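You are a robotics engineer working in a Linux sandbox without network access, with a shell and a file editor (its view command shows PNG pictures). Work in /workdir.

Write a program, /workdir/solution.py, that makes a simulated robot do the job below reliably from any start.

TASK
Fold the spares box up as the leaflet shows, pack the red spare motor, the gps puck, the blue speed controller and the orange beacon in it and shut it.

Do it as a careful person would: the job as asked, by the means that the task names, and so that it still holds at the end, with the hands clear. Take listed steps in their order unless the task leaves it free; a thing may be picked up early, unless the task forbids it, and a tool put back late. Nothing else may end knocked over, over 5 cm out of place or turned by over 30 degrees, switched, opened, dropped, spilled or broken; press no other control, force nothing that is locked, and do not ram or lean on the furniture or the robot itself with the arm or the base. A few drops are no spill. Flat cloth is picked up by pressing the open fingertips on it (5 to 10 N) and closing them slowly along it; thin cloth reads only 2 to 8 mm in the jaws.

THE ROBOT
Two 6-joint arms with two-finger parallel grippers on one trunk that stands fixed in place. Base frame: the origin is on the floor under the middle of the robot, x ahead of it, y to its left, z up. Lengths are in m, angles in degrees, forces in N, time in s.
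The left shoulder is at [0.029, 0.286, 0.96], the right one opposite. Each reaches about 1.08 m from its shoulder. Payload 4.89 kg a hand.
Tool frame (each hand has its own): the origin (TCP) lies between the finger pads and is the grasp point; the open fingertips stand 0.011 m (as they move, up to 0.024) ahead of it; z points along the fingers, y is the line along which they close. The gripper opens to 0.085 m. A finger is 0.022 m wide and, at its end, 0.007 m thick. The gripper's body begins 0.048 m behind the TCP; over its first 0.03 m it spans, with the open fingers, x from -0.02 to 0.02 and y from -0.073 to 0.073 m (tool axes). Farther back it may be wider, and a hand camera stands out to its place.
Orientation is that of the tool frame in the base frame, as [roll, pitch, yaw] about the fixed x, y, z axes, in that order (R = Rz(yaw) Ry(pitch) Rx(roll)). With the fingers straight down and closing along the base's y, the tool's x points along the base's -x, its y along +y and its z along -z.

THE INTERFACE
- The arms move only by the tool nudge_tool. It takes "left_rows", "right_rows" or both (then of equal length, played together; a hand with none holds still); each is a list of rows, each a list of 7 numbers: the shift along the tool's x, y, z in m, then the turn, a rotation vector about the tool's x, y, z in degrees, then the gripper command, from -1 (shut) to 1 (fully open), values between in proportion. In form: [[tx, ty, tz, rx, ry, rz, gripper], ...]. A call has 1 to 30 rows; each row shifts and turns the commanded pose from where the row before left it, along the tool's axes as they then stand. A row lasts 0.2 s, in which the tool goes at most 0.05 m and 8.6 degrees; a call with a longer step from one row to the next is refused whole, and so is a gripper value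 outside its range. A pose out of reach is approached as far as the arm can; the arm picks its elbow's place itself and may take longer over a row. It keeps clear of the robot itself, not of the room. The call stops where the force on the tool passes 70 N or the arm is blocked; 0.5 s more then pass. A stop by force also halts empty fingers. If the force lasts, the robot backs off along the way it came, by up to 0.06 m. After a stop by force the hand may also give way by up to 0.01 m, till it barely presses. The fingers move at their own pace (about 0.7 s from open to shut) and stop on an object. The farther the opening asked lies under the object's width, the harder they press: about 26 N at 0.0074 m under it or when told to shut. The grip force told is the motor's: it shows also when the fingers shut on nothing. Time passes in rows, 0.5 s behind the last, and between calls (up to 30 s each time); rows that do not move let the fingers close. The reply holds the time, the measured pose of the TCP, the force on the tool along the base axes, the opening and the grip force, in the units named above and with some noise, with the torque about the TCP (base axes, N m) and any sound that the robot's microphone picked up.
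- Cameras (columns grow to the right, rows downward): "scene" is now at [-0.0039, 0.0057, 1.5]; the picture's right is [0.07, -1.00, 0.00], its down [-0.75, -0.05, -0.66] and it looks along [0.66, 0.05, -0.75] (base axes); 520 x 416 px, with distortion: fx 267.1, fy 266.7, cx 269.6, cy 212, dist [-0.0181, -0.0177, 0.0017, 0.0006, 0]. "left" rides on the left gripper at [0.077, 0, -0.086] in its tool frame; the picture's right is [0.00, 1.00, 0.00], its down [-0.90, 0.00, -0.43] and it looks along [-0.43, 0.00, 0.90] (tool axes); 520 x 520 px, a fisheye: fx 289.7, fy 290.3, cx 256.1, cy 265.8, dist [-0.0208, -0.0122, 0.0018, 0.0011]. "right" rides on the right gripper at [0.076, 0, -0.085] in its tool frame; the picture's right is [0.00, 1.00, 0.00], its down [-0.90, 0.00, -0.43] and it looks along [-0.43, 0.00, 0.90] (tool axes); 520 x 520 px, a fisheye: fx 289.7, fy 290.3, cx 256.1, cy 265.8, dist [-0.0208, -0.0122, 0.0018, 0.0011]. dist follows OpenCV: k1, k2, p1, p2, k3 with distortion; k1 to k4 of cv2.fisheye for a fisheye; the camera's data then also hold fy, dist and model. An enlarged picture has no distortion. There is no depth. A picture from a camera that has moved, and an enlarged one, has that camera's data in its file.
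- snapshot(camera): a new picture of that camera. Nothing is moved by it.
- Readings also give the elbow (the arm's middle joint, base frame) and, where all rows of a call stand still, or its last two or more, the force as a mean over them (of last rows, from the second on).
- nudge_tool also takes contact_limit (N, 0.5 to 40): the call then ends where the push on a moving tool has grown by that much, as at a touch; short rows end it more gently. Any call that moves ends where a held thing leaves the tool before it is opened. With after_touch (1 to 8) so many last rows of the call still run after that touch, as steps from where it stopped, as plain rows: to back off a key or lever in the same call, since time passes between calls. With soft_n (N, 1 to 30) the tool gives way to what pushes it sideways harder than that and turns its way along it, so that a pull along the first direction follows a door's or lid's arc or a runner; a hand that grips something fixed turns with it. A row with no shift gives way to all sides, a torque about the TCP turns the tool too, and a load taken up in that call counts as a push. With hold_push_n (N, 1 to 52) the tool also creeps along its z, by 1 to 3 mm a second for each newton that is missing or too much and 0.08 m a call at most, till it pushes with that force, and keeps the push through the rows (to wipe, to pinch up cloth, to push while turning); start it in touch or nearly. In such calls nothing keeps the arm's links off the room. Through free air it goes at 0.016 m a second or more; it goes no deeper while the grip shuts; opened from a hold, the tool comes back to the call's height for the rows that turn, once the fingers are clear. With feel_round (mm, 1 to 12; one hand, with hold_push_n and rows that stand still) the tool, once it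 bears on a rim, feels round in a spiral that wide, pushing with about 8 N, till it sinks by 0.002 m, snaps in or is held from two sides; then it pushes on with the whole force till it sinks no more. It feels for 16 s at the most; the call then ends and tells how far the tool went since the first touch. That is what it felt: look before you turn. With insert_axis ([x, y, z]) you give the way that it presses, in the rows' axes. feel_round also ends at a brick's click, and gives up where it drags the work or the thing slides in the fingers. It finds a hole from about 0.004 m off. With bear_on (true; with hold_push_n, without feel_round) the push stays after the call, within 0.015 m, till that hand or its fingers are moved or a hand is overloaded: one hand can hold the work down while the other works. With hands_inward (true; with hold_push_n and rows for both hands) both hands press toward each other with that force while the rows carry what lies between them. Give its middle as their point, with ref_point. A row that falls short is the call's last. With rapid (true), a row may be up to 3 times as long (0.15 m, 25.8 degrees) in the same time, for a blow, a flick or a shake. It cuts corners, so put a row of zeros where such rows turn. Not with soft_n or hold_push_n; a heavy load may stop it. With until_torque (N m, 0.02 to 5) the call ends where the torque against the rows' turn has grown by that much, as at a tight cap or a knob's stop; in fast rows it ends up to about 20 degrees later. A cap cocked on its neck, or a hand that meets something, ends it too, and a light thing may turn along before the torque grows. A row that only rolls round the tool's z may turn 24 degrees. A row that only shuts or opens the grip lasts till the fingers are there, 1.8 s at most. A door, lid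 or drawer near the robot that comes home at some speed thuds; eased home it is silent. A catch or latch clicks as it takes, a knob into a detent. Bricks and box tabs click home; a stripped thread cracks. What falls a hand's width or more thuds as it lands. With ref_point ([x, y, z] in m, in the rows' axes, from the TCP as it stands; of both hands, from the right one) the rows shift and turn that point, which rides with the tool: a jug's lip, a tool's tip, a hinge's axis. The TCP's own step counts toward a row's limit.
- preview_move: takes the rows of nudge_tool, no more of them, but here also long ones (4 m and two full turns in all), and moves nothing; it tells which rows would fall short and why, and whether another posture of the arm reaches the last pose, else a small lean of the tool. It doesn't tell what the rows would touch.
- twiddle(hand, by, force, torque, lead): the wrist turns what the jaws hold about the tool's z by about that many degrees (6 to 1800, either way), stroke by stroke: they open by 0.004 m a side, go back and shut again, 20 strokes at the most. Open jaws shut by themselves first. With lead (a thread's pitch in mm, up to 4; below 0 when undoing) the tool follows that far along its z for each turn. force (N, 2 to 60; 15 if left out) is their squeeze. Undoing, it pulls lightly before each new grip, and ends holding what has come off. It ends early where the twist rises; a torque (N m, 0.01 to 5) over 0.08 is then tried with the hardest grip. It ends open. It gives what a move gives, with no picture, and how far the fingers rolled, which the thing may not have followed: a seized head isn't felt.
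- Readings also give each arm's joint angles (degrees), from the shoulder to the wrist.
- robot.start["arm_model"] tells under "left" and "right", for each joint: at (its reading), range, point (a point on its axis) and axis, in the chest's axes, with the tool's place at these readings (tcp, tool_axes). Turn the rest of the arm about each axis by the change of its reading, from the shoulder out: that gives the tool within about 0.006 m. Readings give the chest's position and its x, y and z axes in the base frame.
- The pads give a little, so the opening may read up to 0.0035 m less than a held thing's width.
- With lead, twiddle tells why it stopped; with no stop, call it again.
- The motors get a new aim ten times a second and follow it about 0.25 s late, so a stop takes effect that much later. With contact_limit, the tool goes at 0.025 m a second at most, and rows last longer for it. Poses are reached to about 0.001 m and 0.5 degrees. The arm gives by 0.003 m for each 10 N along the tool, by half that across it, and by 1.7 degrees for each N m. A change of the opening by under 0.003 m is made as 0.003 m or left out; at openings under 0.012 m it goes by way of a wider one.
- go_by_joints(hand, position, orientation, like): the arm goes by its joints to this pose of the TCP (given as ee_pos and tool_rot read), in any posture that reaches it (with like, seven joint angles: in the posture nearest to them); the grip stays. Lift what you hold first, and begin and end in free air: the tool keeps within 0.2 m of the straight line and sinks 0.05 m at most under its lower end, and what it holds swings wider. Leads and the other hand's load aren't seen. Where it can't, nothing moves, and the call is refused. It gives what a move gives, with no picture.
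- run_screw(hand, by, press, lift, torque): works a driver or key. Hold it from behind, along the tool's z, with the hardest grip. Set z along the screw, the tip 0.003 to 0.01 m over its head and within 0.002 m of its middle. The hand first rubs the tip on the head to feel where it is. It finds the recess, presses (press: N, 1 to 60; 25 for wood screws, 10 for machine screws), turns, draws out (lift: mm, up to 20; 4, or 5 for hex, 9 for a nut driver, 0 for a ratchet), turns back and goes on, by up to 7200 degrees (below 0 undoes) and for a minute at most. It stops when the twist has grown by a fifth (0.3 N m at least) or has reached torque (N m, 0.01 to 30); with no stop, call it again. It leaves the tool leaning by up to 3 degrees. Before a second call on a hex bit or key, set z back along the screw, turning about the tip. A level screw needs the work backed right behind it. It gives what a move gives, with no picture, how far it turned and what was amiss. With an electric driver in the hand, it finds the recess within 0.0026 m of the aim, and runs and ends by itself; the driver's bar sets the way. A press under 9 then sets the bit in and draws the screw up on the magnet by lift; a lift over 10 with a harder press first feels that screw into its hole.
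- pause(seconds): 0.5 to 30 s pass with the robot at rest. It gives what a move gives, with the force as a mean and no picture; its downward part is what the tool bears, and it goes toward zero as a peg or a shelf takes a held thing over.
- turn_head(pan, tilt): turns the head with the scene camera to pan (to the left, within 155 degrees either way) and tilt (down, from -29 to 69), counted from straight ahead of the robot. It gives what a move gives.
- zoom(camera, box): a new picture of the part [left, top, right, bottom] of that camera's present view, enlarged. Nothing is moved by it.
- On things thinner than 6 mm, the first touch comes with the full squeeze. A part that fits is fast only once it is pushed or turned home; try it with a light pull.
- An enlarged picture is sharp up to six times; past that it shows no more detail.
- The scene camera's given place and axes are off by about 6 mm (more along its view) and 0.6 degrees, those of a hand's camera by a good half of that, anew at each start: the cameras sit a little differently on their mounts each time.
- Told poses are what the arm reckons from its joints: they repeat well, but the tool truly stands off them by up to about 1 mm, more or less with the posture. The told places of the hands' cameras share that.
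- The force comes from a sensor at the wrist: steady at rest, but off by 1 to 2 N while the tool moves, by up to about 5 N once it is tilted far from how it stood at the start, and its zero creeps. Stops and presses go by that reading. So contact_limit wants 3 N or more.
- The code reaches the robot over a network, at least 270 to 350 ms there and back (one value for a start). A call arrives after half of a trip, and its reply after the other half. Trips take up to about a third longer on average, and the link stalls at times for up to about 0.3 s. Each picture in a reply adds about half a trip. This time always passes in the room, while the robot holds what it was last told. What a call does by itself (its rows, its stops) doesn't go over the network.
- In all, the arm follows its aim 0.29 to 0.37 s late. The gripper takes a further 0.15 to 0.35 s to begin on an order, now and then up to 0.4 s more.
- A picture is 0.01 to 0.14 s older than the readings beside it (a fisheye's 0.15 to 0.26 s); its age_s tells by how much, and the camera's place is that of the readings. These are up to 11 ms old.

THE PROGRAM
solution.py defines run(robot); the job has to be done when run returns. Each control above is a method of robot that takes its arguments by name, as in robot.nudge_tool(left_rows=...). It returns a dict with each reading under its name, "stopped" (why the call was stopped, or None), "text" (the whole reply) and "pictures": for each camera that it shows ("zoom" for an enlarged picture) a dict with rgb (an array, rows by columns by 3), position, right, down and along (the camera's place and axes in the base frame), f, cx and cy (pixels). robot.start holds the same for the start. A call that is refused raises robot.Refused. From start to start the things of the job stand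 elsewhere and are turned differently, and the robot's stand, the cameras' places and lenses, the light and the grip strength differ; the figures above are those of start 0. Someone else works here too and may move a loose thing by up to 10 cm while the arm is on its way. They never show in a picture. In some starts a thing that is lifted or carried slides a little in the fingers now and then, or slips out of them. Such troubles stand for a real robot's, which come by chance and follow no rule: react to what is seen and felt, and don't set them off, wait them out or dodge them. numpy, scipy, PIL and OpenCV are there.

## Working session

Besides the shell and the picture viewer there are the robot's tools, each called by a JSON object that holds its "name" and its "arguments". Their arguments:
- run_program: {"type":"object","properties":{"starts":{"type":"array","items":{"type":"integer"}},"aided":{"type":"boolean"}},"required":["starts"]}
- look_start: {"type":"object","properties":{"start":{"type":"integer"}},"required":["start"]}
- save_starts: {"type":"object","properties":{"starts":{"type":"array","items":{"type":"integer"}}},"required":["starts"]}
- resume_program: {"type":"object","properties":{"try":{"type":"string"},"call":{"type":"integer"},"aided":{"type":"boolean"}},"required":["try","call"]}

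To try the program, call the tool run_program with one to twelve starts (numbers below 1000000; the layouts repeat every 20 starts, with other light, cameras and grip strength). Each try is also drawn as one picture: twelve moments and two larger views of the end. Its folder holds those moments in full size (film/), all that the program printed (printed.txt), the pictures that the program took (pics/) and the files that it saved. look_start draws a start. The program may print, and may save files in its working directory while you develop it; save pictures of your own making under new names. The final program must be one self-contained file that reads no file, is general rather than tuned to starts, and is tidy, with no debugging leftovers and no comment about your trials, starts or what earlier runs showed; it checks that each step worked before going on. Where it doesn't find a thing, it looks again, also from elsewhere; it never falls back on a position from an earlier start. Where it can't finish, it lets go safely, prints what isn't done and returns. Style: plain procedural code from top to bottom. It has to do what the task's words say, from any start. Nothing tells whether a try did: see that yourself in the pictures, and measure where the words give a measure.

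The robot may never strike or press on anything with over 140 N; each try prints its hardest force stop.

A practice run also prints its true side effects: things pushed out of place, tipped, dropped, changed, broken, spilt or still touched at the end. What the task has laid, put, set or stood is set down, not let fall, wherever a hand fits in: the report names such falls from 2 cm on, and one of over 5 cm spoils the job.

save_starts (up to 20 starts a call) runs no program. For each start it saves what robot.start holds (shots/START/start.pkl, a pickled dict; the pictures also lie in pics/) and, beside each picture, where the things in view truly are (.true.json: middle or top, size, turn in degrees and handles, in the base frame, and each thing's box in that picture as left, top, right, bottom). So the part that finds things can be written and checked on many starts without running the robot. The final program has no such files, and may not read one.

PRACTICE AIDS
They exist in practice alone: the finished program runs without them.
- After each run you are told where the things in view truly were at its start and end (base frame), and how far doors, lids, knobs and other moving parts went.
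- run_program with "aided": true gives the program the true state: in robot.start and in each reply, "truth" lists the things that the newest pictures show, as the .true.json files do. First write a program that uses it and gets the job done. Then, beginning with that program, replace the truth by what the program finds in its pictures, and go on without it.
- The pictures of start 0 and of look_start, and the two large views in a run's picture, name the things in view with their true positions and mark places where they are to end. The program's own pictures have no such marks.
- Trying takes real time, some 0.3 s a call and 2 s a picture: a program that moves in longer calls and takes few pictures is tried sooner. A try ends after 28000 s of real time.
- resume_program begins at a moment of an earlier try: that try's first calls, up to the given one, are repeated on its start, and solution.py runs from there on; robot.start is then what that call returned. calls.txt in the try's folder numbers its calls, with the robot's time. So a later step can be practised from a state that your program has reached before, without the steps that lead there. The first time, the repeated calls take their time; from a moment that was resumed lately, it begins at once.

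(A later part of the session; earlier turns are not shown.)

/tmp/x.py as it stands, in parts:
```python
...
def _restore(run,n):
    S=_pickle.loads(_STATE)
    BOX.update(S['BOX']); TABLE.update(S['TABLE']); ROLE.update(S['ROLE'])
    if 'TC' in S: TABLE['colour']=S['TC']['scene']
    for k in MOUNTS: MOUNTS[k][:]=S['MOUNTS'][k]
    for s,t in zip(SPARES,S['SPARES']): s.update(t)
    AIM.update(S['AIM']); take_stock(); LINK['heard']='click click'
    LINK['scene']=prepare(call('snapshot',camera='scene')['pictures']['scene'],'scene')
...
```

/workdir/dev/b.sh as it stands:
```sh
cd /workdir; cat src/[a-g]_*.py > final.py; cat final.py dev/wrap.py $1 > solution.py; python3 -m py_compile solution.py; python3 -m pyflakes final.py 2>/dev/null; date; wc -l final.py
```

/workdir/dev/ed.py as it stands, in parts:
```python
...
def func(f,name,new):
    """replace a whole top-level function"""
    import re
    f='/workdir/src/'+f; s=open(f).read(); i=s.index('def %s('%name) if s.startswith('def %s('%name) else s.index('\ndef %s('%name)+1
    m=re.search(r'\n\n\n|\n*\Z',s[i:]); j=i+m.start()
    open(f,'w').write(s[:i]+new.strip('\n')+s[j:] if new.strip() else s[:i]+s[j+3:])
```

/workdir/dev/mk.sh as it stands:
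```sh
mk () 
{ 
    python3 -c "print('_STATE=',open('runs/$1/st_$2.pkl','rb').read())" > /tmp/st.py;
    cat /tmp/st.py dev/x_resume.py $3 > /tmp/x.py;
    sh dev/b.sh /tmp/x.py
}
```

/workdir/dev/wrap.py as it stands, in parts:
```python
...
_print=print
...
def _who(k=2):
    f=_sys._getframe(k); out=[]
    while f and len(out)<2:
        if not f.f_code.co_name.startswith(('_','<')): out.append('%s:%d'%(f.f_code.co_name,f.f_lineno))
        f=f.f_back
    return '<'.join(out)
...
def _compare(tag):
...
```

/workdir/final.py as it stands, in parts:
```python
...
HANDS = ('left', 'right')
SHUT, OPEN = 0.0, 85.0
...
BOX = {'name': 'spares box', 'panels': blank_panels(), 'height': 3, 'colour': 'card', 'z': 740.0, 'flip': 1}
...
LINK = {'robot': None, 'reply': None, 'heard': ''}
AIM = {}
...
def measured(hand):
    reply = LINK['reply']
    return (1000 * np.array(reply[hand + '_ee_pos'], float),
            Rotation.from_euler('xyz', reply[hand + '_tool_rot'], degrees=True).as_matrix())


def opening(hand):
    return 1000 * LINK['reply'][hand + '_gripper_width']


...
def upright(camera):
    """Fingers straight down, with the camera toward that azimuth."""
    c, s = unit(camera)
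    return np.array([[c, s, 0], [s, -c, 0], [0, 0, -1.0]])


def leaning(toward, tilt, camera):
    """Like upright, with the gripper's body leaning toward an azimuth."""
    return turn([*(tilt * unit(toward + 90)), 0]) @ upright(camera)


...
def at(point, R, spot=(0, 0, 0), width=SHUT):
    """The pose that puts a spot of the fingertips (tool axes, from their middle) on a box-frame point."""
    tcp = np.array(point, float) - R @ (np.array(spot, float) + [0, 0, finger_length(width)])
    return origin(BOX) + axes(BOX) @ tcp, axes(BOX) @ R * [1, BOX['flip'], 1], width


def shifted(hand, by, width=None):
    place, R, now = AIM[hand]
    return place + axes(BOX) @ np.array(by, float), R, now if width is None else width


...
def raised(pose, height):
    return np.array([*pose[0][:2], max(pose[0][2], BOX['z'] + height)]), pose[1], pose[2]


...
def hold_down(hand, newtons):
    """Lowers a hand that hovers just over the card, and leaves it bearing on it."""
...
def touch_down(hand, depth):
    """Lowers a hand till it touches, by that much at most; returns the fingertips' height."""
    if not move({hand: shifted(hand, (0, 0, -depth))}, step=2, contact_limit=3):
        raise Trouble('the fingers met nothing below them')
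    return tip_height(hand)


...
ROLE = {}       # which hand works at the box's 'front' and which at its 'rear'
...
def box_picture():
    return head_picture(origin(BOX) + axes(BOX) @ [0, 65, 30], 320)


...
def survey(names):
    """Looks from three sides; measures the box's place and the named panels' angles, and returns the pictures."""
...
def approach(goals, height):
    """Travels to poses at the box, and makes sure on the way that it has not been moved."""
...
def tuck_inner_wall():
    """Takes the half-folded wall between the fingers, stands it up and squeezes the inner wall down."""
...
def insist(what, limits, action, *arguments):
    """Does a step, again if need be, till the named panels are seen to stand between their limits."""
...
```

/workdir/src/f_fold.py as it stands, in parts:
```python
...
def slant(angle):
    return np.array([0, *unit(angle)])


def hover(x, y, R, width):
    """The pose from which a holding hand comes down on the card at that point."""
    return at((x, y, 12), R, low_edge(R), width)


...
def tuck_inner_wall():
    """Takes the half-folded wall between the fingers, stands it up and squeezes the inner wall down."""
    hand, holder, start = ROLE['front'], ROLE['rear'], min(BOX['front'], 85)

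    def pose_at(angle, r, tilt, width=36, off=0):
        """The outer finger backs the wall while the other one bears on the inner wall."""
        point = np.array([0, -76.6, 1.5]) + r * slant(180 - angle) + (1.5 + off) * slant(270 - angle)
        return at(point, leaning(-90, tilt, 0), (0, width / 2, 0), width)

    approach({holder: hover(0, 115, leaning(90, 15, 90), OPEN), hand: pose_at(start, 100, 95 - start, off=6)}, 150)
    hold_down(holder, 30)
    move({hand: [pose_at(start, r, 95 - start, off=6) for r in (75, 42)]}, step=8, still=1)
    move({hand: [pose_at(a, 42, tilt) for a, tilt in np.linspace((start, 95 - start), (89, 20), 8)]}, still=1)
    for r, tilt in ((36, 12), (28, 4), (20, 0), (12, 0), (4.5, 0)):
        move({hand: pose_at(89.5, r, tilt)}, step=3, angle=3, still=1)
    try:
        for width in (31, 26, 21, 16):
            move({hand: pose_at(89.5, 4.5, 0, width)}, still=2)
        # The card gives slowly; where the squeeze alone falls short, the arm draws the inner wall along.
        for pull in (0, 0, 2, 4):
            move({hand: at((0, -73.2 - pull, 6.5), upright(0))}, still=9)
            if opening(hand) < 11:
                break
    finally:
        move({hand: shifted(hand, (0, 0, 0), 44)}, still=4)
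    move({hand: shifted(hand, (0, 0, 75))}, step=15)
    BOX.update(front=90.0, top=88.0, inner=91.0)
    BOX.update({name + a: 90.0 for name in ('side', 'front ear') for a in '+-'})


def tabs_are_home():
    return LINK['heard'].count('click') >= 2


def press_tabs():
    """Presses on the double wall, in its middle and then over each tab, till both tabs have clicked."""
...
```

```bash
cd /workdir; cp final.py solution.py; grep -n "SURVEY\|fold_front\|tuck_inner" runs/058_start310/log.txt | sed -n 1,45p | cut -c1-250; cat dev/x_resume.py; cat src/d_look.py
```

```text
79:[85 168] SURVEY ['side+', 'front ear+', 'back ear+'] q0 at 570,92,180.0 z740.0 side+ 87/86 frontE+ -12/-12 backE+ -12/-12 ERR 0.6,0.5 max 0.9
93:[102 213] SURVEY ['side-', 'front ear-', 'back ear-'] q0 at 572,92,180.0 z740.0 side+ 87/86 frontE+ -12/-12 backE+ -12/-12 side- 86/86 frontE- -11/-11 backE- -11/-11 ERR 0.0,0.9 max 1.2
107:[120 261] SURVEY ['side+', 'side-', 'front ear+', 'front ear-'] q0 at 572,92,180.0 z740.0 side+ 80/80 frontE+ 88/88 backE+ -12/-12 side- 80/80 frontE- 89/88 backE- -11/-11 ERR 0.0,0.6 max 1.1
121:[138 311] SURVEY ['side+', 'side-', 'back ear+', 'back ear-'] q0 at 573,92,180.0 z740.0 side+ 82/81 frontE+ 88/88 backE+ 88/87 side- 81/80 frontE- 89/88 backE- 88/87 ERR 0.2,0.6 max 0.9
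124:[141 318] approach:688<fold_front:1118 |l 0.3,-197.9,7.1 e 0.2,-0.3,-0.9 F -0.2,0.1,0.3 w0 |r -0.3,18.4,16.1 e -0.3,0.3,-0.5 F 1.5,-0.1,-0.2 w85
125:[142 321] hold_down:571<fold_front:1119 |r -0.1,18.3,7.9 e -0.1,0.2,0.0 F 1.2,-0.5,1.0 w85 True
126:[143 322] hold_down:575<fold_front:1119 |r -0.7,17.6,7.2 e -0.7,2.3,11.7 F 4.7,7.4,26.1 w86
127:[144 324] hold_down:576<fold_front:1119 |r -0.8,17.5,7.0 e -0.8,2.2,11.5 F 7.0,8.2,37.0 w86
130:[147 331] meet_edge:1052<fold_front:1120 |l 0.5,-191.8,0.1 e 0.4,-3.0,-0.1 F 0.6,-9.6,2.1 w0 |r F 6.7,7.8,39.1
132:[149 338] fold_front:1125<insist:1349 |l -0.0,-62.2,82.8 e -0.1,0.5,1.3 F 0.8,-1.3,2.9 w0 |r F 5.8,7.1,38.8
133:[150 340] fold_front:1127<insist:1349 |l 0.1,-50.3,74.3 e -0.0,0.6,1.3 F 0.9,-0.4,3.8 w0 |r F 5.6,7.0,38.7
134:[151 342] fold_front:1127<insist:1349 |l 0.2,-41.4,61.9 e 0.1,0.5,1.9 F 0.9,0.0,3.2 w0 |r F 5.7,6.6,38.7
135:[152 344] fold_front:1127<insist:1349 |l 0.3,-38.3,52.9 e 0.3,-0.3,2.9 F -1.4,-1.1,5.2 w0 |r F 5.3,6.6,38.7
136:[153 345] fold_front:1127<insist:1349 |l 0.3,-35.4,42.0 e 0.3,0.6,2.0 F -1.1,-0.4,4.3 w0 |r F 5.4,6.6,38.7
137:[154 347] fold_front:1127<insist:1349 |l 0.3,-33.8,33.2 e 0.3,1.2,3.2 F -0.8,0.8,5.8 w0 |r F 4.9,6.2,38.7
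138:[155 348] fold_front:1127<insist:1349 |l 0.5,-35.6,26.7 e 0.5,1.4,2.7 F -0.5,1.7,5.1 w0 |r F 4.9,5.6,38.4
139:[157 354] fold_front:1129<insist:1349 |l 0.4,-37.3,90.1 e 0.4,-0.3,0.1 F 0.1,-0.2,-0.8 w0 |r F 4.8,5.5,38.4
141:[161 358] SURVEY ['front', 'top'] q0 at 574,94,180.0 z740.0 front 53/52 top 54/56 inner 19/17 side+ 87/87 frontE+ 88/88 backE+ 88/87 side- 87/86 frontE- 89/88 backE- 88/? ERR 0.2,0.7 max 1.0
144:[164 367] approach:688<tuck_inner_wall:1142 |l 0.4,-129.4,88.8 e 0.4,-0.1,-0.2 F 2.1,-1.6,3.6 w36 |r -0.1,104.8,14.1 e -0.0,0.4,-0.7 F 0.5,-0.3,0.0 w85
145:[165 370] hold_down:571<tuck_inner_wall:1143 |l F 2.1,-1.7,3.5 |r -0.3,104.6,6.4 e -0.3,0.2,0.0 F 0.3,0.0,0.7 w85 True
146:[166 371] hold_down:575<tuck_inner_wall:1143 |l F 2.1,-1.9,3.3 |r -0.4,104.7,5.4 e -0.4,1.7,9.0 F 4.8,3.8,20.6 w86
147:[167 373] hold_down:576<tuck_inner_wall:1143 |l F 2.0,-1.8,3.5 |r -0.5,104.6,5.2 e -0.5,1.6,8.8 F 6.8,4.7,28.6 w86
148:[168 376] tuck_inner_wall:1144<insist:1349 |l 0.9,-94.4,43.8 e 1.0,-0.1,1.2 F 0.8,-2.5,5.9 w36 |r F 7.0,4.6,30.1
149:[169 379] tuck_inner_wall:1145<insist:1349 |l 0.8,-62.3,51.5 e 0.8,-0.3,1.9 F -0.6,-2.7,1.8 w36 |r F 6.7,4.3,30.1
150:[170 381] tuck_inner_wall:1147<insist:1349 |l 0.6,-60.7,43.5 e 0.6,0.0,2.3 F 0.7,-2.2,3.2 w36 |r F 6.5,4.4,30.2
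151:[171 383] tuck_inner_wall:1147<insist:1349 |l 0.6,-60.4,32.8 e 0.7,-0.3,2.0 F 0.3,-0.8,2.7 w36 |r F 6.3,3.8,29.7
152:[172 385] tuck_inner_wall:1147<insist:1349 |l 0.7,-60.6,24.3 e 0.7,-0.5,2.8 F -0.7,0.1,4.0 w36 |r F 6.2,3.9,30.0
153:[173 387] tuck_inner_wall:1147<insist:1349 |l 1.0,-60.3,16.4 e 1.0,-0.2,2.9 F -0.1,-0.9,4.9 w37 |r F 6.1,4.2,29.8
154:[174 389] tuck_inner_wall:1147<insist:1349 |l 0.9,-60.2,7.6 e 0.9,-0.2,1.6 F -0.5,-0.2,2.8 w37 |r F 6.2,4.0,29.9
155:[175 391] tuck_inner_wall:1150<insist:1349 |l 0.8,-63.4,7.0 e 0.8,-0.8,1.0 F 0.5,-4.5,1.3 w31 |r F 6.0,4.2,29.9
156:[176 393] tuck_inner_wall:1150<insist:1349 |l 1.0,-65.6,6.7 e 1.0,-0.6,0.7 F 1.0,-0.7,0.9 w27 |r F 5.8,4.1,29.9
157:[177 395] tuck_inner_wall:1150<insist:1349 |l 0.9,-66.7,7.2 e 0.9,0.7,1.2 F -1.2,2.0,0.3 w25 |r F 5.8,3.8,29.9
158:[178 397] tuck_inner_wall:1150<insist:1349 |l 1.0,-69.1,7.3 e 1.0,0.7,1.3 F 0.9,3.4,1.8 w21 |r F 5.4,3.2,29.6
159:[179 400] tuck_inner_wall:1153<insist:1349 |l 1.0,-74.8,8.1 e 1.0,-1.6,1.6 F -0.9,-2.2,1.6 w9 |r F 5.3,3.1,29.7
160:[180 404] tuck_inner_wall:1157<insist:1349 |l 1.1,-74.8,10.0 e 1.1,-1.5,1.3 F -0.5,0.3,-0.3 w44 |r F 5.3,2.9,29.7
161:[181 406] tuck_inner_wall:1158<insist:1349 |l -0.2,-73.5,83.8 e -0.2,-0.2,0.1 F -0.2,-0.2,-0.2 w44 |r F 5.2,2.4,29.6
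163:[185 412] SURVEY ['front'] q0 at 574,94,180.0 z740.0 front 90/90 top 88/79 inner 91/100 side+ 90/90 frontE+ 90/90 backE+ 88/87 side- 90/89 frontE- 90/90 backE- 88/? ERR -0.1,0.8 max 1.1
171:[194 425] SURVEY ['front'] q0 at 574,94,180.0 z740.0 front 90/89 top 88/87 inner 91/92 side+ 90/90 frontE+ 90/90 backE+ 88/87 side- 90/89 frontE- 90/90 backE- 88/87 ERR -0.2,0.6 max 0.9
185:[211 461] SURVEY ['floor'] q0 at 575,95,-180.0 z740.0 front 90/89 top 88/87 inner 91/92 side+ 90/90 frontE+ 90/90 backE+ 88/86 side- 90/89 frontE- 90/90 backE- 88/86 tilt 39/39 ERR -0.1,0.8 max 1.2
201:[230 508] SURVEY ['floor', 'wing-'] q0 at 575,95,-180.0 z740.0 front 90/89 top 88/87 inner 91/92 side+ 90/89 frontE+ 90/90 backE+ 88/86 side- 90/89 wing- 103/102 frontE- 90/90 backE- 88/? tilt 39/39 ERR -0.2,0.9 max 1.5
217:[249 556] SURVEY ['floor', 'wing+'] q0 at 575,95,-179.9 z740.0 front 90/89 top 88/87 inner 91/92 side+ 90/89 wing+ 102/101 frontE+ 90/90 backE+ 88/? side- 90/89 wing- 103/102 frontE- 90/90 backE- 88/? tilt 39/39 ERR 0.2,1.1 max 1.5
232:[267 598] SURVEY ['floor', 'flap'] q0 at 576,94,180.0 z740.0 front 90/89 top 88/87 inner 91/92 flap 57/? side+ 90/89 wing+ 102/101 frontE+ 90/90 backE+ 88/? side- 90/89 wing- 103/102 frontE- 90/90 backE- 88/? tilt 39/39 ERR -0.2,0.8 max 1.1
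242:[279 623] SURVEY ['floor', 'back'] q0 at 577,94,179.5 z740.0 front 90/89 top 88/87 inner 91/92 back 43/? flap 57/56 side+ 90/89 wing+ 102/101 frontE+ 90/90 backE+ 88/? side- 90/? wing- 103/102 frontE- 90/90 backE- 88/? tilt 0/0 ERR 0.2,0.5 max 0.
244:[283 627] SURVEY ['back'] q0 at 577,94,179.5 z740.0 front 90/89 top 88/87 inner 91/92 back 43/? flap 57/56 side+ 90/89 wing+ 102/101 frontE+ 90/90 backE+ 88/? side- 90/? wing- 103/102 frontE- 90/90 backE- 88/? tilt 0/0 ERR 0.2,0.6 max 0.9
264:[300 671] SURVEY ['back'] q0 at 577,94,179.5 z740.0 front 90/89 top 88/87 inner 91/92 back 43/? flap 57/56 side+ 90/? wing+ 102/101 frontE+ 90/90 backE+ 88/? side- 90/89 wing- 103/102 frontE- 90/90 backE- 88/? tilt 0/0 ERR 0.2,0.6 max 1.1
def _restore(run,n):
    S=_pickle.loads(_STATE)
    BOX.update(S['BOX']); TABLE.update(S['TABLE']); ROLE.update(S['ROLE'])
    if 'TC' in S: TABLE['colour']=S['TC']['scene']
    for k in MOUNTS: MOUNTS[k][:]=S['MOUNTS'][k]
    for s,t in zip(SPARES,S['SPARES']): s.update(t)
    AIM.update(S['AIM']); take_stock(); LINK['heard']='click click'
    LINK['scene']=prepare(call('snapshot',camera='scene')['pictures']['scene'],'scene')
# ---------------------------------------------------------------- keeping track of the box

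ROLE = {}       # which hand works at the box's 'front' and which at its 'rear'
PLACE = {'x': 10, 'y': 10, 'yaw': 3}


def head_picture(middle, half):
    """An enlarged picture of the head camera that spans about twice half round that point."""
    whole = LINK['scene']
    u, v = project(whole, np.array(middle, float))
    w = half * whole['f'] / np.linalg.norm(middle - eye(whole)[0])
    high, wide = whole['hue'].shape[:2]
    box = [max(0, u - w), max(0, v - 0.8 * w), min(wide, u + w), min(high, v + 0.8 * w)]
    return prepare(call('zoom', camera='scene', box=[float(b) for b in box])['pictures']['zoom'], 'scene')


def hand_picture(hand):
    return prepare(call('snapshot', camera=hand)['pictures'][hand], hand, measured(hand)[1])


def box_picture():
    return head_picture(origin(BOX) + axes(BOX) @ [0, 65, 30], 320)


def table_picture():
    return head_picture(np.array([*TABLE['middle'], BOX['z']]), 490)


def locate(pictures):
    """Brings the box's place up to date, searching more widely if it is not where it was."""
    before = dict(BOX)
    if fit(BOX, pictures, PLACE)[1] > 0.55:
        return
    for picture in (pictures[0], None):
        BOX.update(before)
        picture = picture or table_picture()
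        search(BOX, picture, origin(BOX), (150, 150), BOX['yaw'] + np.arange(-45, 46, 3), 4)
        if fit(BOX, [picture], PLACE)[1] > 0.4:
            return
    BOX.update(before)
    raise Trouble('the box is not to be seen')


def sweep(name, angles, pictures):
    """Sets a panel to the angle that suits the pictures best; if many do, to the one nearest its own."""
    expected, scores = BOX[name], []
    # The print on the lid would pass for edges.
    edges = [cut_edges(picture) * (name not in ('back', 'lid')) for picture in pictures]
    for angle in angles:
        BOX[name], score = float(angle), -0.15 * abs(angle - expected)
        rim = surface(BOX, 'rim')[list(BOX['panels']).index(name)]
        for picture, edge in zip(pictures, edges):
            value, valid = tone(picture, 'card')
            score += np.sum(silhouette(BOX, picture) * valid * (2 * value - 1))
            score += 5 * np.sum(sample(edge, project(picture, rim)))
        scores.append(score)
    BOX[name] = float(angles[np.argmax(scores)])


def box_height():
    return max(points[..., 2].max() for points in surface(BOX, 'corners')) - BOX['z']


def stand_back(height):
    """Lifts both hands off the work, to where their cameras see the box from above."""
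    travel({ROLE['front']: at((0, -40, height), upright(-90)), ROLE['rear']: at((0, 190, height), upright(90))},
           height + 24, still=2)
    take_stock()


def survey(names):
    """Looks from three sides; measures the box's place and the named panels' angles, and returns the pictures."""
    stand_back(185 if BOX['back'] < 8 else 215 if BOX['lid'] < 8 else 260)
    pictures = [box_picture(), hand_picture(ROLE['front']), hand_picture(ROLE['rear'])]
    locate(pictures)
    for name in names:
        sweep(name, np.arange(-20 if 'ear' in name else 0, 131, 4), pictures)
    fit(BOX, pictures, {**PLACE, **{name: 4 for name in names}}, reaches=(5, 3, 2))
    return pictures


def approach(goals, height):
    """Travels to poses at the box, and makes sure on the way that it has not been moved."""
    travel({hand: raised(goal, height) for hand, goal in goals.items()}, height)
    before = dict(BOX)
    locate([box_picture()])
    if np.linalg.norm(origin(BOX) - origin(before)) > 4 or abs(BOX['yaw'] - before['yaw']) > 2:
        raise Trouble('the box has been moved')
    BOX.update(before)
    move(goals, step=30)


def find_box():
    """Finds the flat box, turning the head if need be."""
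    stand_aside()
    for pan in (0, 30, -30):
        call('turn_head', pan=pan, tilt=50)
        LINK['scene'] = prepare(call('snapshot', camera='scene')['pictures']['scene'], 'scene')
        TABLE.clear()
        TABLE.update(middle=560 * unit(pan), half=(170, 260))
        picture = table_picture()
        BOX.update(x=TABLE['middle'][0], y=TABLE['middle'][1], yaw=0.0)
        search(BOX, picture, TABLE['middle'], (250, 300), np.arange(0, 360, 5), 6)
        if fit(BOX, [picture], {**PLACE, 'z': 20}, reaches=(20, 12, 8, 5, 4))[1] > 0.6:
            break
    else:
        raise Trouble('the flat box is not to be seen')
    BOX['flip'] = -1 if axes(BOX)[1, 1] > 0 else 1
    ROLE['front'], ROLE['rear'] = HANDS[::BOX['flip']]


def feel_table():
    """Measures the table's height by a touch on the flat box."""
    hand = ROLE['front']
    travel({hand: at((0, 0, 40), upright(0))}, 150)
    locate([box_picture()])
    move({hand: at((0, 0, 30), upright(0))})
    BOX['z'] += touch_down(hand, 60) - BOX['height']
    for spare in SPARES:
        spare['z'] = BOX['z']


def calibrate():
    """Learns how the three cameras sit, from views of the flat box with the hands turned two ways."""
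    travel({ROLE['front']: at((-30, -65, 180), upright(0)), ROLE['rear']: at((-30, 195, 180), upright(0))},
           200, still=3)
    pictures = [hand_picture(hand) for hand in HANDS]
    stand_back(185)
    pictures += [hand_picture(hand) for hand in HANDS] + [box_picture()]
    search(BOX, pictures[0], origin(BOX), (40, 40), [BOX['yaw']], 3)
    fit(BOX, pictures, PLACE, cameras=True, reaches=(20, 14, 10, 8, 8, 8))
    # The arms' own errors differ with their posture, so the last word goes to the views used from here on.
    if fit(BOX, pictures[2:], {}, cameras=True, reaches=(6, 4, 3, 2))[1] < 0.7:
        for mount in MOUNTS.values():
            mount[:] = 0
        raise Trouble('the views of the box do not agree')
```

```bash
cd /workdir; cat > /tmp/e5.py <<'E'
_mv=move
def run(robot):
    global move
    LINK.update(robot=robot, reply=robot.start)
    _restore(0,0); LINK['heard']=''
    for h in HANDS: AIM[h]=(*measured(h),AIM[h][2])
    survey(['front','top'])
    def move(*a,**k):
        r=_mv(*a,**k)
        if 'tuck' in _who():
            box_picture(); _compare('  mid')
        return r
    tuck_inner_wall()
    move=_mv
    survey(['front'])
E
. dev/mk.sh; mk 058_start310 161 /tmp/e5.py
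```

```text
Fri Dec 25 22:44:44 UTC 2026
1435 final.py
```

{"name": "resume_program", "arguments": {"try": "057_start310", "call": 158, "aided": true}}

```text
start 310: the program ran to its end; ended at 425 s after 47 calls; force stops 0; side effects: none; picture: runs/059_start310/film.png
truly, at the start (base frame, m): spares box middle [0.6, 0.118, 0.741], turned -166.0 degrees; red spare motor middle [0.47, -0.177, 0.751], turned 29.0 degrees; spares box inside top [0.6, 0.117, 0.743], turned -166.0 degrees; gps puck middle [0.548, -0.283, 0.749], turned 141.0 degrees; blue speed controller middle [0.792, 0.065, 0.748], turned 31.0 degrees; orange beacon middle [0.722, 0.331, 0.749], turned -89.0 degrees; spares box inner wall middle [0.562, 0.27, 0.741], turned to 0.0 degrees (shut 90.0, open 0.0); spares box wall top middle [0.568, 0.244, 0.741], turned to -0.0 degrees (shut 90.0, open 0.0); spares box front wall middle [0.575, 0.216, 0.741], turned to -0.0 degrees (shut 90.0, open 0.0); spares box left front ear middle [0.687, 0.246, 0.741], turned to -0.0 degrees (shut 90.0, open 0.0); spares box lid flap middle [0.67, -0.162, 0.741], turned to 0.0 degrees (shut 90.0, open 0.0); spares box left side middle [0.712, 0.146, 0.741], turned to 0.0 degrees (shut 90.0, open 0.0); spares box right front ear middle [0.462, 0.189, 0.741], turned to -0.0 degrees (shut 90.0, open 0.0); spares box lid middle [0.647, -0.073, 0.741], turned to 0.0 degrees (shut 90.0, open 0.0); spares box right lid wing middle [0.546, -0.102, 0.741], turned to 0.0 degrees (shut 90.0, open 0.0); spares box right side middle [0.487, 0.09, 0.741], turned to 0.0 degrees (shut 90.0, open 0.0)
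truly, at the end (base frame, m): spares box middle [0.573, 0.095, 0.742], turned -180.0 degrees; red spare motor middle [0.45, -0.232, 0.751], turned 29.0 degrees; spares box inside top [0.573, 0.093, 0.743], turned -180.0 degrees; gps puck middle [0.548, -0.283, 0.749], turned 141.0 degrees; blue speed controller middle [0.724, -0.239, 0.748], turned 31.0 degrees; orange beacon middle [0.722, 0.331, 0.749], turned -89.0 degrees; spares box inner wall middle [0.573, 0.18, 0.797], turned to 70.4 degrees (shut 90.0, open 0.0); spares box wall top middle [0.573, 0.202, 0.784], turned to 32.5 degrees (shut 90.0, open 0.0); spares box front wall middle [0.573, 0.186, 0.761], turned to 51.8 degrees (shut 90.0, open 0.0); spares box left front ear middle [0.636, 0.169, 0.768], turned to 87.6 degrees (shut 90.0, open 0.0); spares box right front ear middle [0.509, 0.168, 0.767], turned to 88.0 degrees (shut 90.0, open 0.0); spares box lid middle [0.574, -0.103, 0.741], turned to 0.0 degrees (shut 90.0, open 0.0); spares box left side middle [0.666, 0.095, 0.766], turned to 87.0 degrees (shut 90.0, open 0.0); spares box right side middle [0.48, 0.094, 0.766], turned to 87.2 degrees (shut 90.0, open 0.0); spares box right back ear middle [0.508, 0.02, 0.767], turned to 88.0 degrees (shut 90.0, open 0.0); spares box left back ear middle [0.639, 0.02, 0.767], turned to 86.7 degrees (shut 90.0, open 0.0)
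truly, parts that move: spares box inner wall turns from 90 (shut) to 0 (open) degrees: 0 at the start, 0 to 120.5 on the way, 70.4 at the end; spares box wall top turns from 90 (shut) to 0 (open) degrees: -0 at the start, -0 to 58.9 on the way, 32.5 at the end; spares box front wall turns from 90 (shut) to 0 (open) degrees: -0 at the start, -0.2 to 91.3 on the way, 51.8 at the end; spares box left front ear turns from 90 (shut) to 0 (open) degrees: -0 at the start, -27.9 to 150.6 on the way, 87.6 at the end; spares box lid flap turns from 90 (shut) to 0 (open) degrees: 0 at the start, 0 to 0.1 on the way, 0.1 at the end; spares box left side turns from 90 (shut) to 0 (open) degrees: 0 at the start, 0 to 146.6 on the way, 87 at the end; spares box right front ear turns from 90 (shut) to 0 (open) degrees: -0 at the start, -27.9 to 150.2 on the way, 88 at the end; spares box lid turns from 90 (shut) to 0 (open) degrees: 0 at the start, -0.1 to 0.9 on the way, 0 at the end
```

```bash
cd /workdir; cp final.py solution.py; cut -c1-215 runs/059_start310/log.txt; for d in runs/058_start3*; do grep "SURVEY \['front', 'top'" $d/log.txt | cut -c1-130; done
```

```text
[2 363] travel:545<stand_back:664 |l 0.7,-40.4,185.9 e 0.8,-0.4,0.9 F 0.1,-0.1,-0.1 w0 |r -0.3,189.8,185.1 e -0.3,-0.1,0.1 F -0.1,0.0,-0.6 w0
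[5 363] SURVEY ['front', 'top'] q0 at 573,94,-179.9 z740.0 front 51/51 top 56/31 inner 19/46 side+ 87/86 frontE+ 88/88 backE+ 88/88 side- 87/86 frontE- 89/88 backE- 88/87 ERR 0.4,0.4 max 0.8
[6 369] move:1534<travel:545 |l -1.1,-133.4,134.1 e -1.1,-0.5,0.3 F 2.0,-1.6,3.6 w36 |r 0.3,104.6,140.0 e 0.3,0.2,0.1 F 1.0,0.2,-0.2 w85
[7 369] locate at 574,94,180.0 z740.0 front 51/51 top 56/31 inner 19/46 side+ 87/86 frontE+ 88/88 backE+ 88/88 side- 87/? frontE- 89/88 backE- 88/87 ERR -0.3,-0.3 max 0.8
[8 372] move:1534<approach:688 |l -0.9,-133.4,86.5 e -0.9,-0.5,-0.2 F 1.9,-2.0,3.9 w36 |r 0.6,104.7,13.8 e 0.6,0.3,-1.0 F 0.2,-0.4,-0.1 w85
[9 372]   mid at 573,94,-179.9 z740.0 front 51/51 top 56/31 inner 19/46 side+ 87/? frontE+ 88/88 backE+ 88/88 side- 87/? frontE- 89/88 backE- 88/87 ERR 0.2,0.3 max 0.8
[10 375] move:1534<hold_down:571 |l F 2.2,-1.8,3.6 |r 0.1,104.8,6.1 e 0.1,0.4,0.0 F 0.8,0.1,0.5 w85 True
[11 375]   mid at 573,94,-179.9 z740.0 front 51/51 top 56/31 inner 19/46 side+ 87/? frontE+ 88/88 backE+ 88/88 side- 87/? frontE- 89/88 backE- 88/87 ERR 0.2,0.3 max 0.8
[12 377] move:1534<hold_down:575 |l F 2.1,-1.9,3.7 |r -0.0,104.6,5.3 e -0.0,1.6,9.2 F 2.9,4.4,20.4 w86
[13 377]   mid at 573,94,-179.9 z740.0 front 51/51 top 56/31 inner 19/46 side+ 87/? frontE+ 88/88 backE+ 88/88 side- 87/? frontE- 89/88 backE- 88/87 ERR 0.2,0.3 max 0.8
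[14 379] move:1534<hold_down:576 |l F 2.2,-2.0,3.9 |r -0.1,104.5,5.1 e -0.1,1.5,9.0 F 4.8,5.1,28.1 w86
[15 379]   mid at 573,94,-179.9 z740.0 front 51/51 top 56/31 inner 19/46 side+ 87/? frontE+ 88/88 backE+ 88/88 side- 87/? frontE- 89/88 backE- 88/87 ERR 0.2,0.3 max 0.8
[16 383] move:1534<tuck_inner_wall:1144 |l -0.2,-96.3,42.6 e -0.2,-0.2,0.8 F 0.8,-2.6,6.1 w36 |r F 5.0,4.8,29.7
[17 383]   mid at 573,94,-179.9 z740.0 front 51/52 top 56/44 inner 19/65 side+ 87/? frontE+ 88/88 backE+ 88/88 side- 87/? frontE- 89/88 backE- 88/87 ERR 0.2,0.3 max 0.8
[18 386] move:1534<tuck_inner_wall:1145 |l 0.1,-62.5,49.9 e 0.1,-0.5,0.3 F -0.1,-2.8,1.7 w36 |r F 4.6,4.8,29.2
[19 386]   mid at 573,94,-179.9 z740.0 front 51/88 top 56/38 inner 19/56 side+ 87/? frontE+ 88/89 backE+ 88/88 side- 87/86 frontE- 89/89 backE- 88/87 ERR 0.2,0.3 max 0.8
[20 388] move:1534<tuck_inner_wall:1147 |l -0.0,-61.6,42.5 e -0.0,-0.9,1.3 F 0.6,-0.6,3.0 w36 |r F 4.6,4.6,29.3
[21 388]   mid at 573,94,-179.9 z740.0 front 51/89 top 56/45 inner 19/64 side+ 87/? frontE+ 88/90 backE+ 88/88 side- 87/86 frontE- 89/90 backE- 88/87 ERR 0.2,0.8 max 1.0
[22 391] move:1534<tuck_inner_wall:1147 |l -0.3,-60.7,32.1 e -0.3,-0.3,1.3 F -0.0,-0.5,2.9 w36 |r F 4.3,4.3,29.0
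[23 391]   mid at 573,94,-179.9 z740.0 front 51/89 top 56/52 inner 19/75 side+ 87/? frontE+ 88/91 backE+ 88/88 side- 87/86 frontE- 89/91 backE- 88/87 ERR 0.2,0.8 max 1.0
[24 394] move:1534<tuck_inner_wall:1147 |l -0.2,-61.3,23.0 e -0.1,-1.0,1.5 F 0.2,0.3,2.9 w36 |r F 4.3,4.7,29.2
[25 394]   mid at 573,94,-179.9 z740.0 front 51/89 top 56/56 inner 19/82 side+ 87/? frontE+ 88/91 backE+ 88/88 side- 87/86 frontE- 89/91 backE- 88/87 ERR 0.2,1.0 max 1.3
[26 396] move:1534<tuck_inner_wall:1147 |l 0.2,-60.6,14.2 e 0.3,-0.4,0.7 F -0.5,0.7,1.7 w37 |r F 4.3,4.6,29.1
[27 396]   mid at 573,94,-179.9 z740.0 front 51/89 top 56/56 inner 19/87 side+ 87/86 frontE+ 88/90 backE+ 88/88 side- 87/? frontE- 89/90 backE- 88/87 ERR 0.2,0.8 max 1.0
[28 398] move:1534<tuck_inner_wall:1147 |l -0.2,-60.8,7.1 e -0.1,-0.7,1.1 F -0.3,-0.5,2.2 w37 |r F 4.3,4.1,29.1
[29 398]   mid at 573,94,-179.9 z740.0 front 51/89 top 56/54 inner 19/89 side+ 87/? frontE+ 88/90 backE+ 88/88 side- 87/86 frontE- 89/90 backE- 88/87 ERR 0.2,1.0 max 1.3
[30 401] move:1534<tuck_inner_wall:1150 |l -0.2,-63.4,6.0 e -0.1,-0.9,0.0 F 1.1,1.6,0.1 w31 |r F 4.1,4.2,29.1
[31 401]   mid at 573,94,-179.9 z740.0 front 51/88 top 56/52 inner 19/98 side+ 87/? frontE+ 88/89 backE+ 88/88 side- 87/86 frontE- 89/89 backE- 88/87 ERR 0.5,1.0 max 1.3
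[32 403] move:1534<tuck_inner_wall:1150 |l -0.1,-65.5,5.8 e -0.0,-0.2,-0.2 F -0.8,2.9,-0.2 w26 |r F 4.1,4.1,29.2
[33 403]   mid at 573,94,-179.9 z740.0 front 51/89 top 56/52 inner 19/105 side+ 87/? frontE+ 88/90 backE+ 88/88 side- 87/87 frontE- 89/90 backE- 88/87 tilt 0/1 ERR 0.5,1.0 max 1.3
[34 406] move:1534<tuck_inner_wall:1150 |l 0.2,-68.3,6.6 e 0.2,-0.7,0.6 F -0.8,0.7,-0.3 w22 |r F 4.0,3.9,29.2
[35 406]   mid at 573,94,-179.9 z740.0 front 51/89 top 56/51 inner 19/113 side+ 87/88 frontE+ 88/90 backE+ 88/88 side- 87/? frontE- 89/90 backE- 88/87 tilt 0/1 ERR 0.5,0.8 max 1.0
[36 409] move:1534<tuck_inner_wall:1150 |l -0.6,-70.9,6.4 e -0.4,-0.8,0.4 F -0.4,2.3,-0.6 w16 |r F 3.8,3.8,29.1
[37 409]   mid at 573,94,-179.9 z740.0 front 51/90 top 56/51 inner 19/119 side+ 87/? frontE+ 88/90 backE+ 88/88 side- 87/88 frontE- 89/90 backE- 88/87 tilt 0/1 ERR 0.5,1.0 max 1.3
[38 412] move:1534<tuck_inner_wall:1153 |l -0.1,-74.3,5.8 e -0.0,-0.9,-0.7 F -2.5,3.1,0.1 w9 |r F 3.9,3.5,29.2
[39 412]   mid at 573,94,-179.9 z740.0 front 51/90 top 56/59 inner 19/120 side+ 87/? frontE+ 88/90 backE+ 88/88 side- 87/88 frontE- 89/90 backE- 88/87 tilt 0/1 ERR 0.5,1.0 max 1.3
[40 415] move:1534<tuck_inner_wall:1157 |l -0.2,-73.6,8.9 e -0.1,-0.4,0.2 F -0.1,1.8,-0.1 w44 |r F 3.6,3.3,29.0
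[41 415]   mid at 573,94,-179.9 z740.0 front 51/88 top 56/47 inner 19/108 side+ 87/? frontE+ 88/90 backE+ 88/88 side- 87/88 frontE- 89/90 backE- 88/87 ERR 0.5,1.0 max 1.3
[42 418] move:1534<tuck_inner_wall:1158 |l 0.3,-74.1,84.1 e 0.4,-0.9,0.4 F -0.4,-0.2,0.1 w44 |r F 3.4,3.0,29.4
[43 418]   mid at 573,94,-179.9 z740.0 front 51/52 top 56/32 inner 19/70 side+ 87/? frontE+ 88/88 backE+ 88/88 side- 87/? frontE- 89/88 backE- 88/87 ERR 0.5,0.9 max 1.0
[44 423] travel:545<stand_back:664 |l -0.3,-40.5,184.7 e -0.4,-0.5,-0.3 F 0.3,-0.0,0.1 w0 |r 0.2,190.4,181.5 e 0.2,0.4,-3.5 F 0.0,-0.3,-0.4 w0
[47 423] SURVEY ['front'] q0 at 574,94,179.9 z740.0 front 52/52 top 88/32 inner 91/70 side+ 90/87 frontE+ 90/88 backE+ 88/88 side- 90/87 frontE- 90/88 backE- 88/87 ERR -0.6,0.3 max 1.2
[161 358] SURVEY ['front', 'top'] q0 at 574,94,180.0 z740.0 front 53/52 top 54/56 inner 19/17 side+ 87/87 frontE+ 88/88 backE+ 88/
[157 335] SURVEY ['front', 'top'] q0 at 517,56,178.8 z740.5 front 53/52 top 53/56 inner 19/17 side+ 87/87 frontE+ 88/87 backE+ 87/
[190 404] SURVEY ['front', 'top'] q0 at 506,35,179.1 z739.8 front 53/52 top 56/57 inner 19/19 side+ 87/87 frontE+ 88/88 backE+ 89/
[165 340] SURVEY ['front', 'top'] q0 at 504,66,-179.3 z740.0 front 53/52 top 54/57 inner 19/17 side+ 87/87 frontE+ 88/88 backE+ 88
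[175 370] SURVEY ['front', 'top'] q0 at 506,35,179.9 z740.3 front 53/51 top 56/57 inner 19/20 side+ 87/86 frontE+ 88/88 backE+ 87/
[141 309] SURVEY ['front', 'top'] q0 at 505,33,179.5 z740.3 front 53/52 top 55/56 inner 19/19 side+ 87/87 frontE+ 88/87 backE+ 87/
[145 309] SURVEY ['front', 'top'] q0 at 520,66,179.9 z740.0 front 52/52 top 56/57 inner 19/19 side+ 87/86 frontE+ 88/88 backE+ 88/
[190 399] SURVEY ['front', 'top'] q0 at 506,31,179.3 z739.8 front 53/52 top 55/57 inner 19/18 side+ 87/87 frontE+ 88/86 backE+ 87/
[146 314] SURVEY ['front', 'top'] q0 at 573,57,-179.9 z739.1 front 53/52 top 55/57 inner 19/18 side+ 87/87 frontE+ 88/88 backE+ 88
[162 348] SURVEY ['front', 'top'] q0 at 573,94,-179.8 z739.7 front 53/52 top 57/57 inner 19/20 side+ 87/87 frontE+ 88/87 backE+ 88
```

```bash
cd /workdir; python3 - <<'E'
import sys
sys.path.insert(0,'dev'); from ed import *
sub('f_fold.py','''            if opening(hand) < 11:
                break
    finally:
''','''            if opening(hand) < 11:
                break
        # An inner wall that has sprung out before sits too high for its tabs, so the fingers stroke it down.
        if BOX['inner'] > 45:
            move({hand: [at((0, -73.2, z), upright(0), width=14) for z in (6.5, 20)]}, step=3, still=2)
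            move({hand: shifted(hand, (0, 0, 0), SHUT)}, still=5)
            move({hand: shifted(hand, (0, 0, -15))}, step=2, still=6)
    finally:
''')
E
cat > /tmp/e5.py <<'E'
_mv=move
def run(robot):
    global move
    LINK.update(robot=robot, reply=robot.start)
    _restore(0,0); LINK['heard']=''
    for h in HANDS: AIM[h]=(*measured(h),AIM[h][2])
    survey(['front','top'])
    def move(*a,**k):
        r=_mv(*a,**k)
        if 'tuck' in _who():
            box_picture(); _compare('  mid')
        return r
    insist('tuck the inner wall in', {'front': (80, 100)}, tuck_inner_wall)
    insist('press the tabs home', {'front': (80, 100)}, press_tabs)
    _print(tabs_are_home())
E
. dev/mk.sh; mk 058_start310 161 /tmp/e5.py
```

```text
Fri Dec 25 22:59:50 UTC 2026
1440 final.py
```

{"name": "resume_program", "arguments": {"try": "057_start310", "call": 158, "aided": true}}

```text
start 310: the program crashed; ended at 670 s after 212 calls; force stops 0; side effects: none; picture: runs/060_start310/film.png
truly, at the start (base frame, m): spares box middle [0.6, 0.118, 0.741], turned -166.0 degrees; red spare motor middle [0.47, -0.177, 0.751], turned 29.0 degrees; spares box inside top [0.6, 0.117, 0.743], turned -166.0 degrees; gps puck middle [0.548, -0.283, 0.749], turned 141.0 degrees; blue speed controller middle [0.792, 0.065, 0.748], turned 31.0 degrees; orange beacon middle [0.722, 0.331, 0.749], turned -89.0 degrees; spares box inner wall middle [0.562, 0.27, 0.741], turned to 0.0 degrees (shut 90.0, open 0.0); spares box wall top middle [0.568, 0.244, 0.741], turned to -0.0 degrees (shut 90.0, open 0.0); spares box front wall middle [0.575, 0.216, 0.741], turned to -0.0 degrees (shut 90.0, open 0.0); spares box left front ear middle [0.687, 0.246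, 0.741], turned to -0.0 degrees (shut 90.0, open 0.0); spares box lid flap middle [0.67, -0.162, 0.741], turned to 0.0 degrees (shut 90.0, open 0.0); spares box left side middle [0.712, 0.146, 0.741], turned to 0.0 degrees (shut 90.0, open 0.0); spares box right front ear middle [0.462, 0.189, 0.741], turned to -0.0 degrees (shut 90.0, open 0.0); spares box lid middle [0.647, -0.073, 0.741], turned to 0.0 degrees (shut 90.0, open 0.0); spares box right lid wing middle [0.546, -0.102, 0.741], turned to 0.0 degrees (shut 90.0, open 0.0); spares box right side middle [0.487, 0.09, 0.741], turned to 0.0 degrees (shut 90.0, open 0.0)
truly, at the end (base frame, m): spares box middle [0.575, 0.098, 0.742], turned -180.0 degrees; red spare motor middle [0.45, -0.232, 0.751], turned 29.0 degrees; spares box inside top [0.575, 0.096, 0.743], turned -180.0 degrees; gps puck middle [0.548, -0.283, 0.749], turned 141.0 degrees; blue speed controller middle [0.724, -0.239, 0.748], turned 31.0 degrees; orange beacon middle [0.722, 0.331, 0.749], turned -89.0 degrees; spares box inner wall middle [0.574, 0.182, 0.796], turned to 72.3 degrees (shut 90.0, open 0.0); spares box wall top middle [0.574, 0.205, 0.784], turned to 34.4 degrees (shut 90.0, open 0.0); spares box lid middle [0.576, -0.1, 0.741], turned to 0.0 degrees (shut 90.0, open 0.0); spares box left front ear middle [0.638, 0.172, 0.768], turned to 87.6 degrees (shut 90.0, open 0.0); spares box front wall middle [0.574, 0.189, 0.761], turned to 52.0 degrees (shut 90.0, open 0.0); spares box right front ear middle [0.511, 0.171, 0.767], turned to 88.0 degrees (shut 90.0, open 0.0); spares box left side middle [0.668, 0.098, 0.766], turned to 87.0 degrees (shut 90.0, open 0.0); spares box right side middle [0.482, 0.097,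 0.766], turned to 87.2 degrees (shut 90.0, open 0.0); spares box back wall middle [0.575, -0.004, 0.742], turned to -0.0 degrees (shut 90.0, open 0.0); spares box right back ear middle [0.51, 0.023, 0.767], turned to 87.7 degrees (shut 90.0, open 0.0)
truly, parts that move: spares box inner wall turns from 90 (shut) to 0 (open) degrees: 0 at the start, 0 to 121.6 on the way, 72.3 at the end; spares box wall top turns from 90 (shut) to 0 (open) degrees: -0 at the start, -0 to 60.8 on the way, 34.4 at the end; spares box front wall turns from 90 (shut) to 0 (open) degrees: -0 at the start, -0 to 90.6 on the way, 52 at the end; spares box left front ear turns from 90 (shut) to 0 (open) degrees: -0 at the start, -0 to 91.4 on the way, 87.6 at the end; spares box lid flap turns from 90 (shut) to 0 (open) degrees: 0 at the start, 0 to 0.1 on the way, 0.1 at the end; spares box left side turns from 90 (shut) to 0 (open) degrees: 0 at the start, 0 to 88 on the way, 87 at the end; spares box right front ear turns from 90 (shut) to 0 (open) degrees: -0 at the start, -0 to 91.3 on the way, 88 at the end; spares box lid turns from 90 (shut) to 0 (open) degrees: 0 at the start, -0.1 to 3.8 on the way, 0 at the end
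[47] It did not work to tuck the inner wall in.
[102] It did not work to tuck the inner wall in.
[157] It did not work to tuck the inner wall in.
[212] It did not work to tuck the inner wall in.
Traceback (most recent call last):
  File "solution.py", line 1543, in run
    insist('tuck the inner wall in', {'front': (80, 100)}, tuck_inner_wall)
    ~~~~~~^^^^^^^^^^^^^^^^^^^^^^^^^^^^^^^^^^^^^^^^^^^^^^^^^^^^^^^^^^^^^^^^^
  File "solution.py", line 1364, in insist
    raise Trouble(f'could not {what}')
<run_path>.Trouble: could not tuck the inner wall in
```

```bash
cd /workdir; cp dev/final_v3.py solution.py; awk -F'[][ ]' '$2>=86 && $2<=102' runs/060_start310/log.txt | sed 's/side+.*ERR//' | cut -c1-170; ls runs/060_start310/pics | grep png | sed -n 40,60p | tr '\n' ' '
```

```text
[87 483] move:1539<move:500 |l 0.2,-73.7,5.6 e 0.2,-0.3,-0.9 F -2.4,-1.7,-0.1 w9 |r F 3.8,3.6,29.8
[87 483] move:1539<tuck_inner_wall:1153 |l 0.2,-73.7,5.6 e 0.2,-0.3,-0.9 F -2.4,-1.7,-0.1 w9 |r F 3.8,3.6,29.8
[88 483]   mid at 575,95,179.9 z740.0 front 52/90 top 88/59 inner 91/120  -0.9,0.3 max 1.7
[89 486] move:1539<tuck_inner_wall:1158 |l -0.1,-71.1,19.9 e 0.0,1.8,-0.1 F -0.5,5.9,-2.7 w15 |r F 3.6,3.0,29.6
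[90 486]   mid at 575,95,179.9 z740.0 front 52/90 top 88/53 inner 91/121  -0.9,0.0 max 1.7
[91 489] move:1539<tuck_inner_wall:1159 |l 0.1,-72.4,18.0 e 0.0,1.3,-2.2 F -1.1,6.1,-2.3 w11 |r F 3.9,2.7,30.8
[92 489]   mid at 575,95,179.9 z740.0 front 52/90 top 88/58 inner 91/121 back 0/-3 lid 0/4  -0.9,0.5 max 1.7
[93 494] move:1539<tuck_inner_wall:1160 |l 0.2,-74.1,5.5 e 0.1,-0.8,0.3 F 0.4,-2.9,0.3 w9 |r F 3.4,1.9,29.4
[94 494]   mid at 575,95,179.9 z740.0 front 52/90 top 88/60 inner 91/119  -0.7,1.0 max 1.5
[95 497] move:1539<tuck_inner_wall:1162 |l 0.1,-72.1,8.3 e 0.1,0.8,0.9 F -0.1,0.7,-0.1 w44 |r F 3.3,1.8,29.3
[96 497]   mid at 575,95,179.9 z740.0 front 52/88 top 88/48 inner 91/105  -0.4,1.0 max 1.5
[97 500] move:1539<tuck_inner_wall:1163 |l 0.0,-73.3,82.7 e 0.0,-0.4,0.3 F 0.1,0.1,-0.6 w44 |r F 3.5,1.7,29.5
[98 500]   mid at 575,95,179.9 z740.0 front 52/52 top 88/34 inner 91/72  -0.4,1.0 max 1.5
[99 505] move:1539<travel:545 |l -0.4,-42.1,185.0 e -0.5,-2.4,-0.0 F 0.4,-0.4,-0.1 w0 |r 1.6,189.9,171.3 e 1.8,0.1,-13.7 F -0.1,-0.3,-0.3 w0
[102 505] SURVEY ['front'] q0 at 575,95,179.9 z740.0 front 52/52 top 88/34 inner 91/72  -1.1,0.4 max 1.5
[102 505] PRINT It did not work to tuck the inner wall in.
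274_zoom.png 276_zoom.png 279_zoom.png 281_zoom.png 284_zoom.png 286_zoom.png 289_zoom.png 291_zoom.png 293_zoom.png 295_zoom.png 297_zoom.png 300_zoom.png 302_zoom.png 303_left.png 304_right.png 306_zoom.png 308_zoom.png 309_zoom.png 311_zoom.png 313_zoom.png 315_zoom.png 
```

```bash
cd /workdir; python3 - <<'E'
import sys
sys.path.insert(0,'dev'); from ed import *
func('f_fold.py','tuck_inner_wall','''def tuck_inner_wall():
    """Takes the half-folded wall between the fingers, stands it up and squeezes the inner wall down."""
    hand, holder, start = ROLE['front'], ROLE['rear'], min(BOX['front'], 85)
    # An inner wall that has sprung out before sits too high for its tabs, so the other hand will press on it.
    sprung = BOX['inner'] > 45
    x = 25 * sprung

    def pose_at(angle, r, tilt, width=36, off=0):
        """The outer finger backs the wall while the other one bears on the inner wall."""
        point = np.array([x, -76.6, 1.5]) + r * slant(180 - angle) + (1.5 + off) * slant(270 - angle)
        return at(point, leaning(-90, tilt, 0), (0, width / 2, 0), width)

    def beside(*point):
        return at(point, leaning(135, 35, 90), (-11, 0, 0))

    approach({holder: hover(0, 115, leaning(90, 15, 90), OPEN), hand: pose_at(start, 100, 95 - start, off=6)}, 150)
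    hold_down(holder, 30)
    move({hand: [pose_at(start, r, 95 - start, off=6) for r in (75, 42)]}, step=8, still=1)
    move({hand: [pose_at(a, 42, tilt) for a, tilt in np.linspace((start, 95 - start), (89, 20), 8)]}, still=1)
    for r, tilt in ((36, 12), (28, 4), (20, 0), (12, 0), (4.5, 0)):
        move({hand: pose_at(89.5, r, tilt)}, step=3, angle=3, still=1)
    try:
        for width in (31, 26, 21, 16):
            move({hand: pose_at(89.5, 4.5, 0, width)}, still=2)
        if sprung:
            move({holder: [raised(AIM[holder], 90), beside(-90, 70, 75), beside(-90, -72, 75), beside(-60, -72, 66)]})
            touch_down(holder, 18)
            move({holder: shifted(holder, (0, 0, -9))}, step=2, still=2)
        # The card gives slowly; where the squeeze alone falls short, the arm draws the inner wall along.
        for pull in (0, 0, 2, 4):
            move({hand: at((x, -73.2 - pull, 6.5), upright(0))}, still=9)
            if opening(hand) < 11:
                break
    finally:
        move({hand: shifted(hand, (0, 0, 0), 44)}, still=4)
    if sprung:
        move({holder: [beside(-60, -72, 66), beside(-90, -72, 75), beside(-90, 110, 75)]})
    move({hand: shifted(hand, (0, 0, 75))}, step=15)
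    BOX.update(front=90.0, top=88.0, inner=91.0)
    BOX.update({name + a: 90.0 for name in ('side', 'front ear') for a in '+-'})
''')
E
cat > /tmp/e5.py <<'E'
_mv=move
def run(robot):
    global move
    LINK.update(robot=robot, reply=robot.start)
    _restore(0,0); LINK['heard']=''
    for h in HANDS: AIM[h]=(*measured(h),AIM[h][2])
    survey(['front','top'])
    tuck_inner_wall(); survey(['front'])
    def move(*a,**k):
        r=_mv(*a,**k)
        if 'tuck' in _who():
            box_picture(); _compare('  mid')
        return r
    tuck_inner_wall(); survey(['front'])
    move=_mv
    if BOX['front']>80: press_tabs(); survey(['front'])
    _print(tabs_are_home())
E
. dev/mk.sh; mk 058_start310 161 /tmp/e5.py
```

```text
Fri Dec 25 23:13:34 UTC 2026
1447 final.py
```

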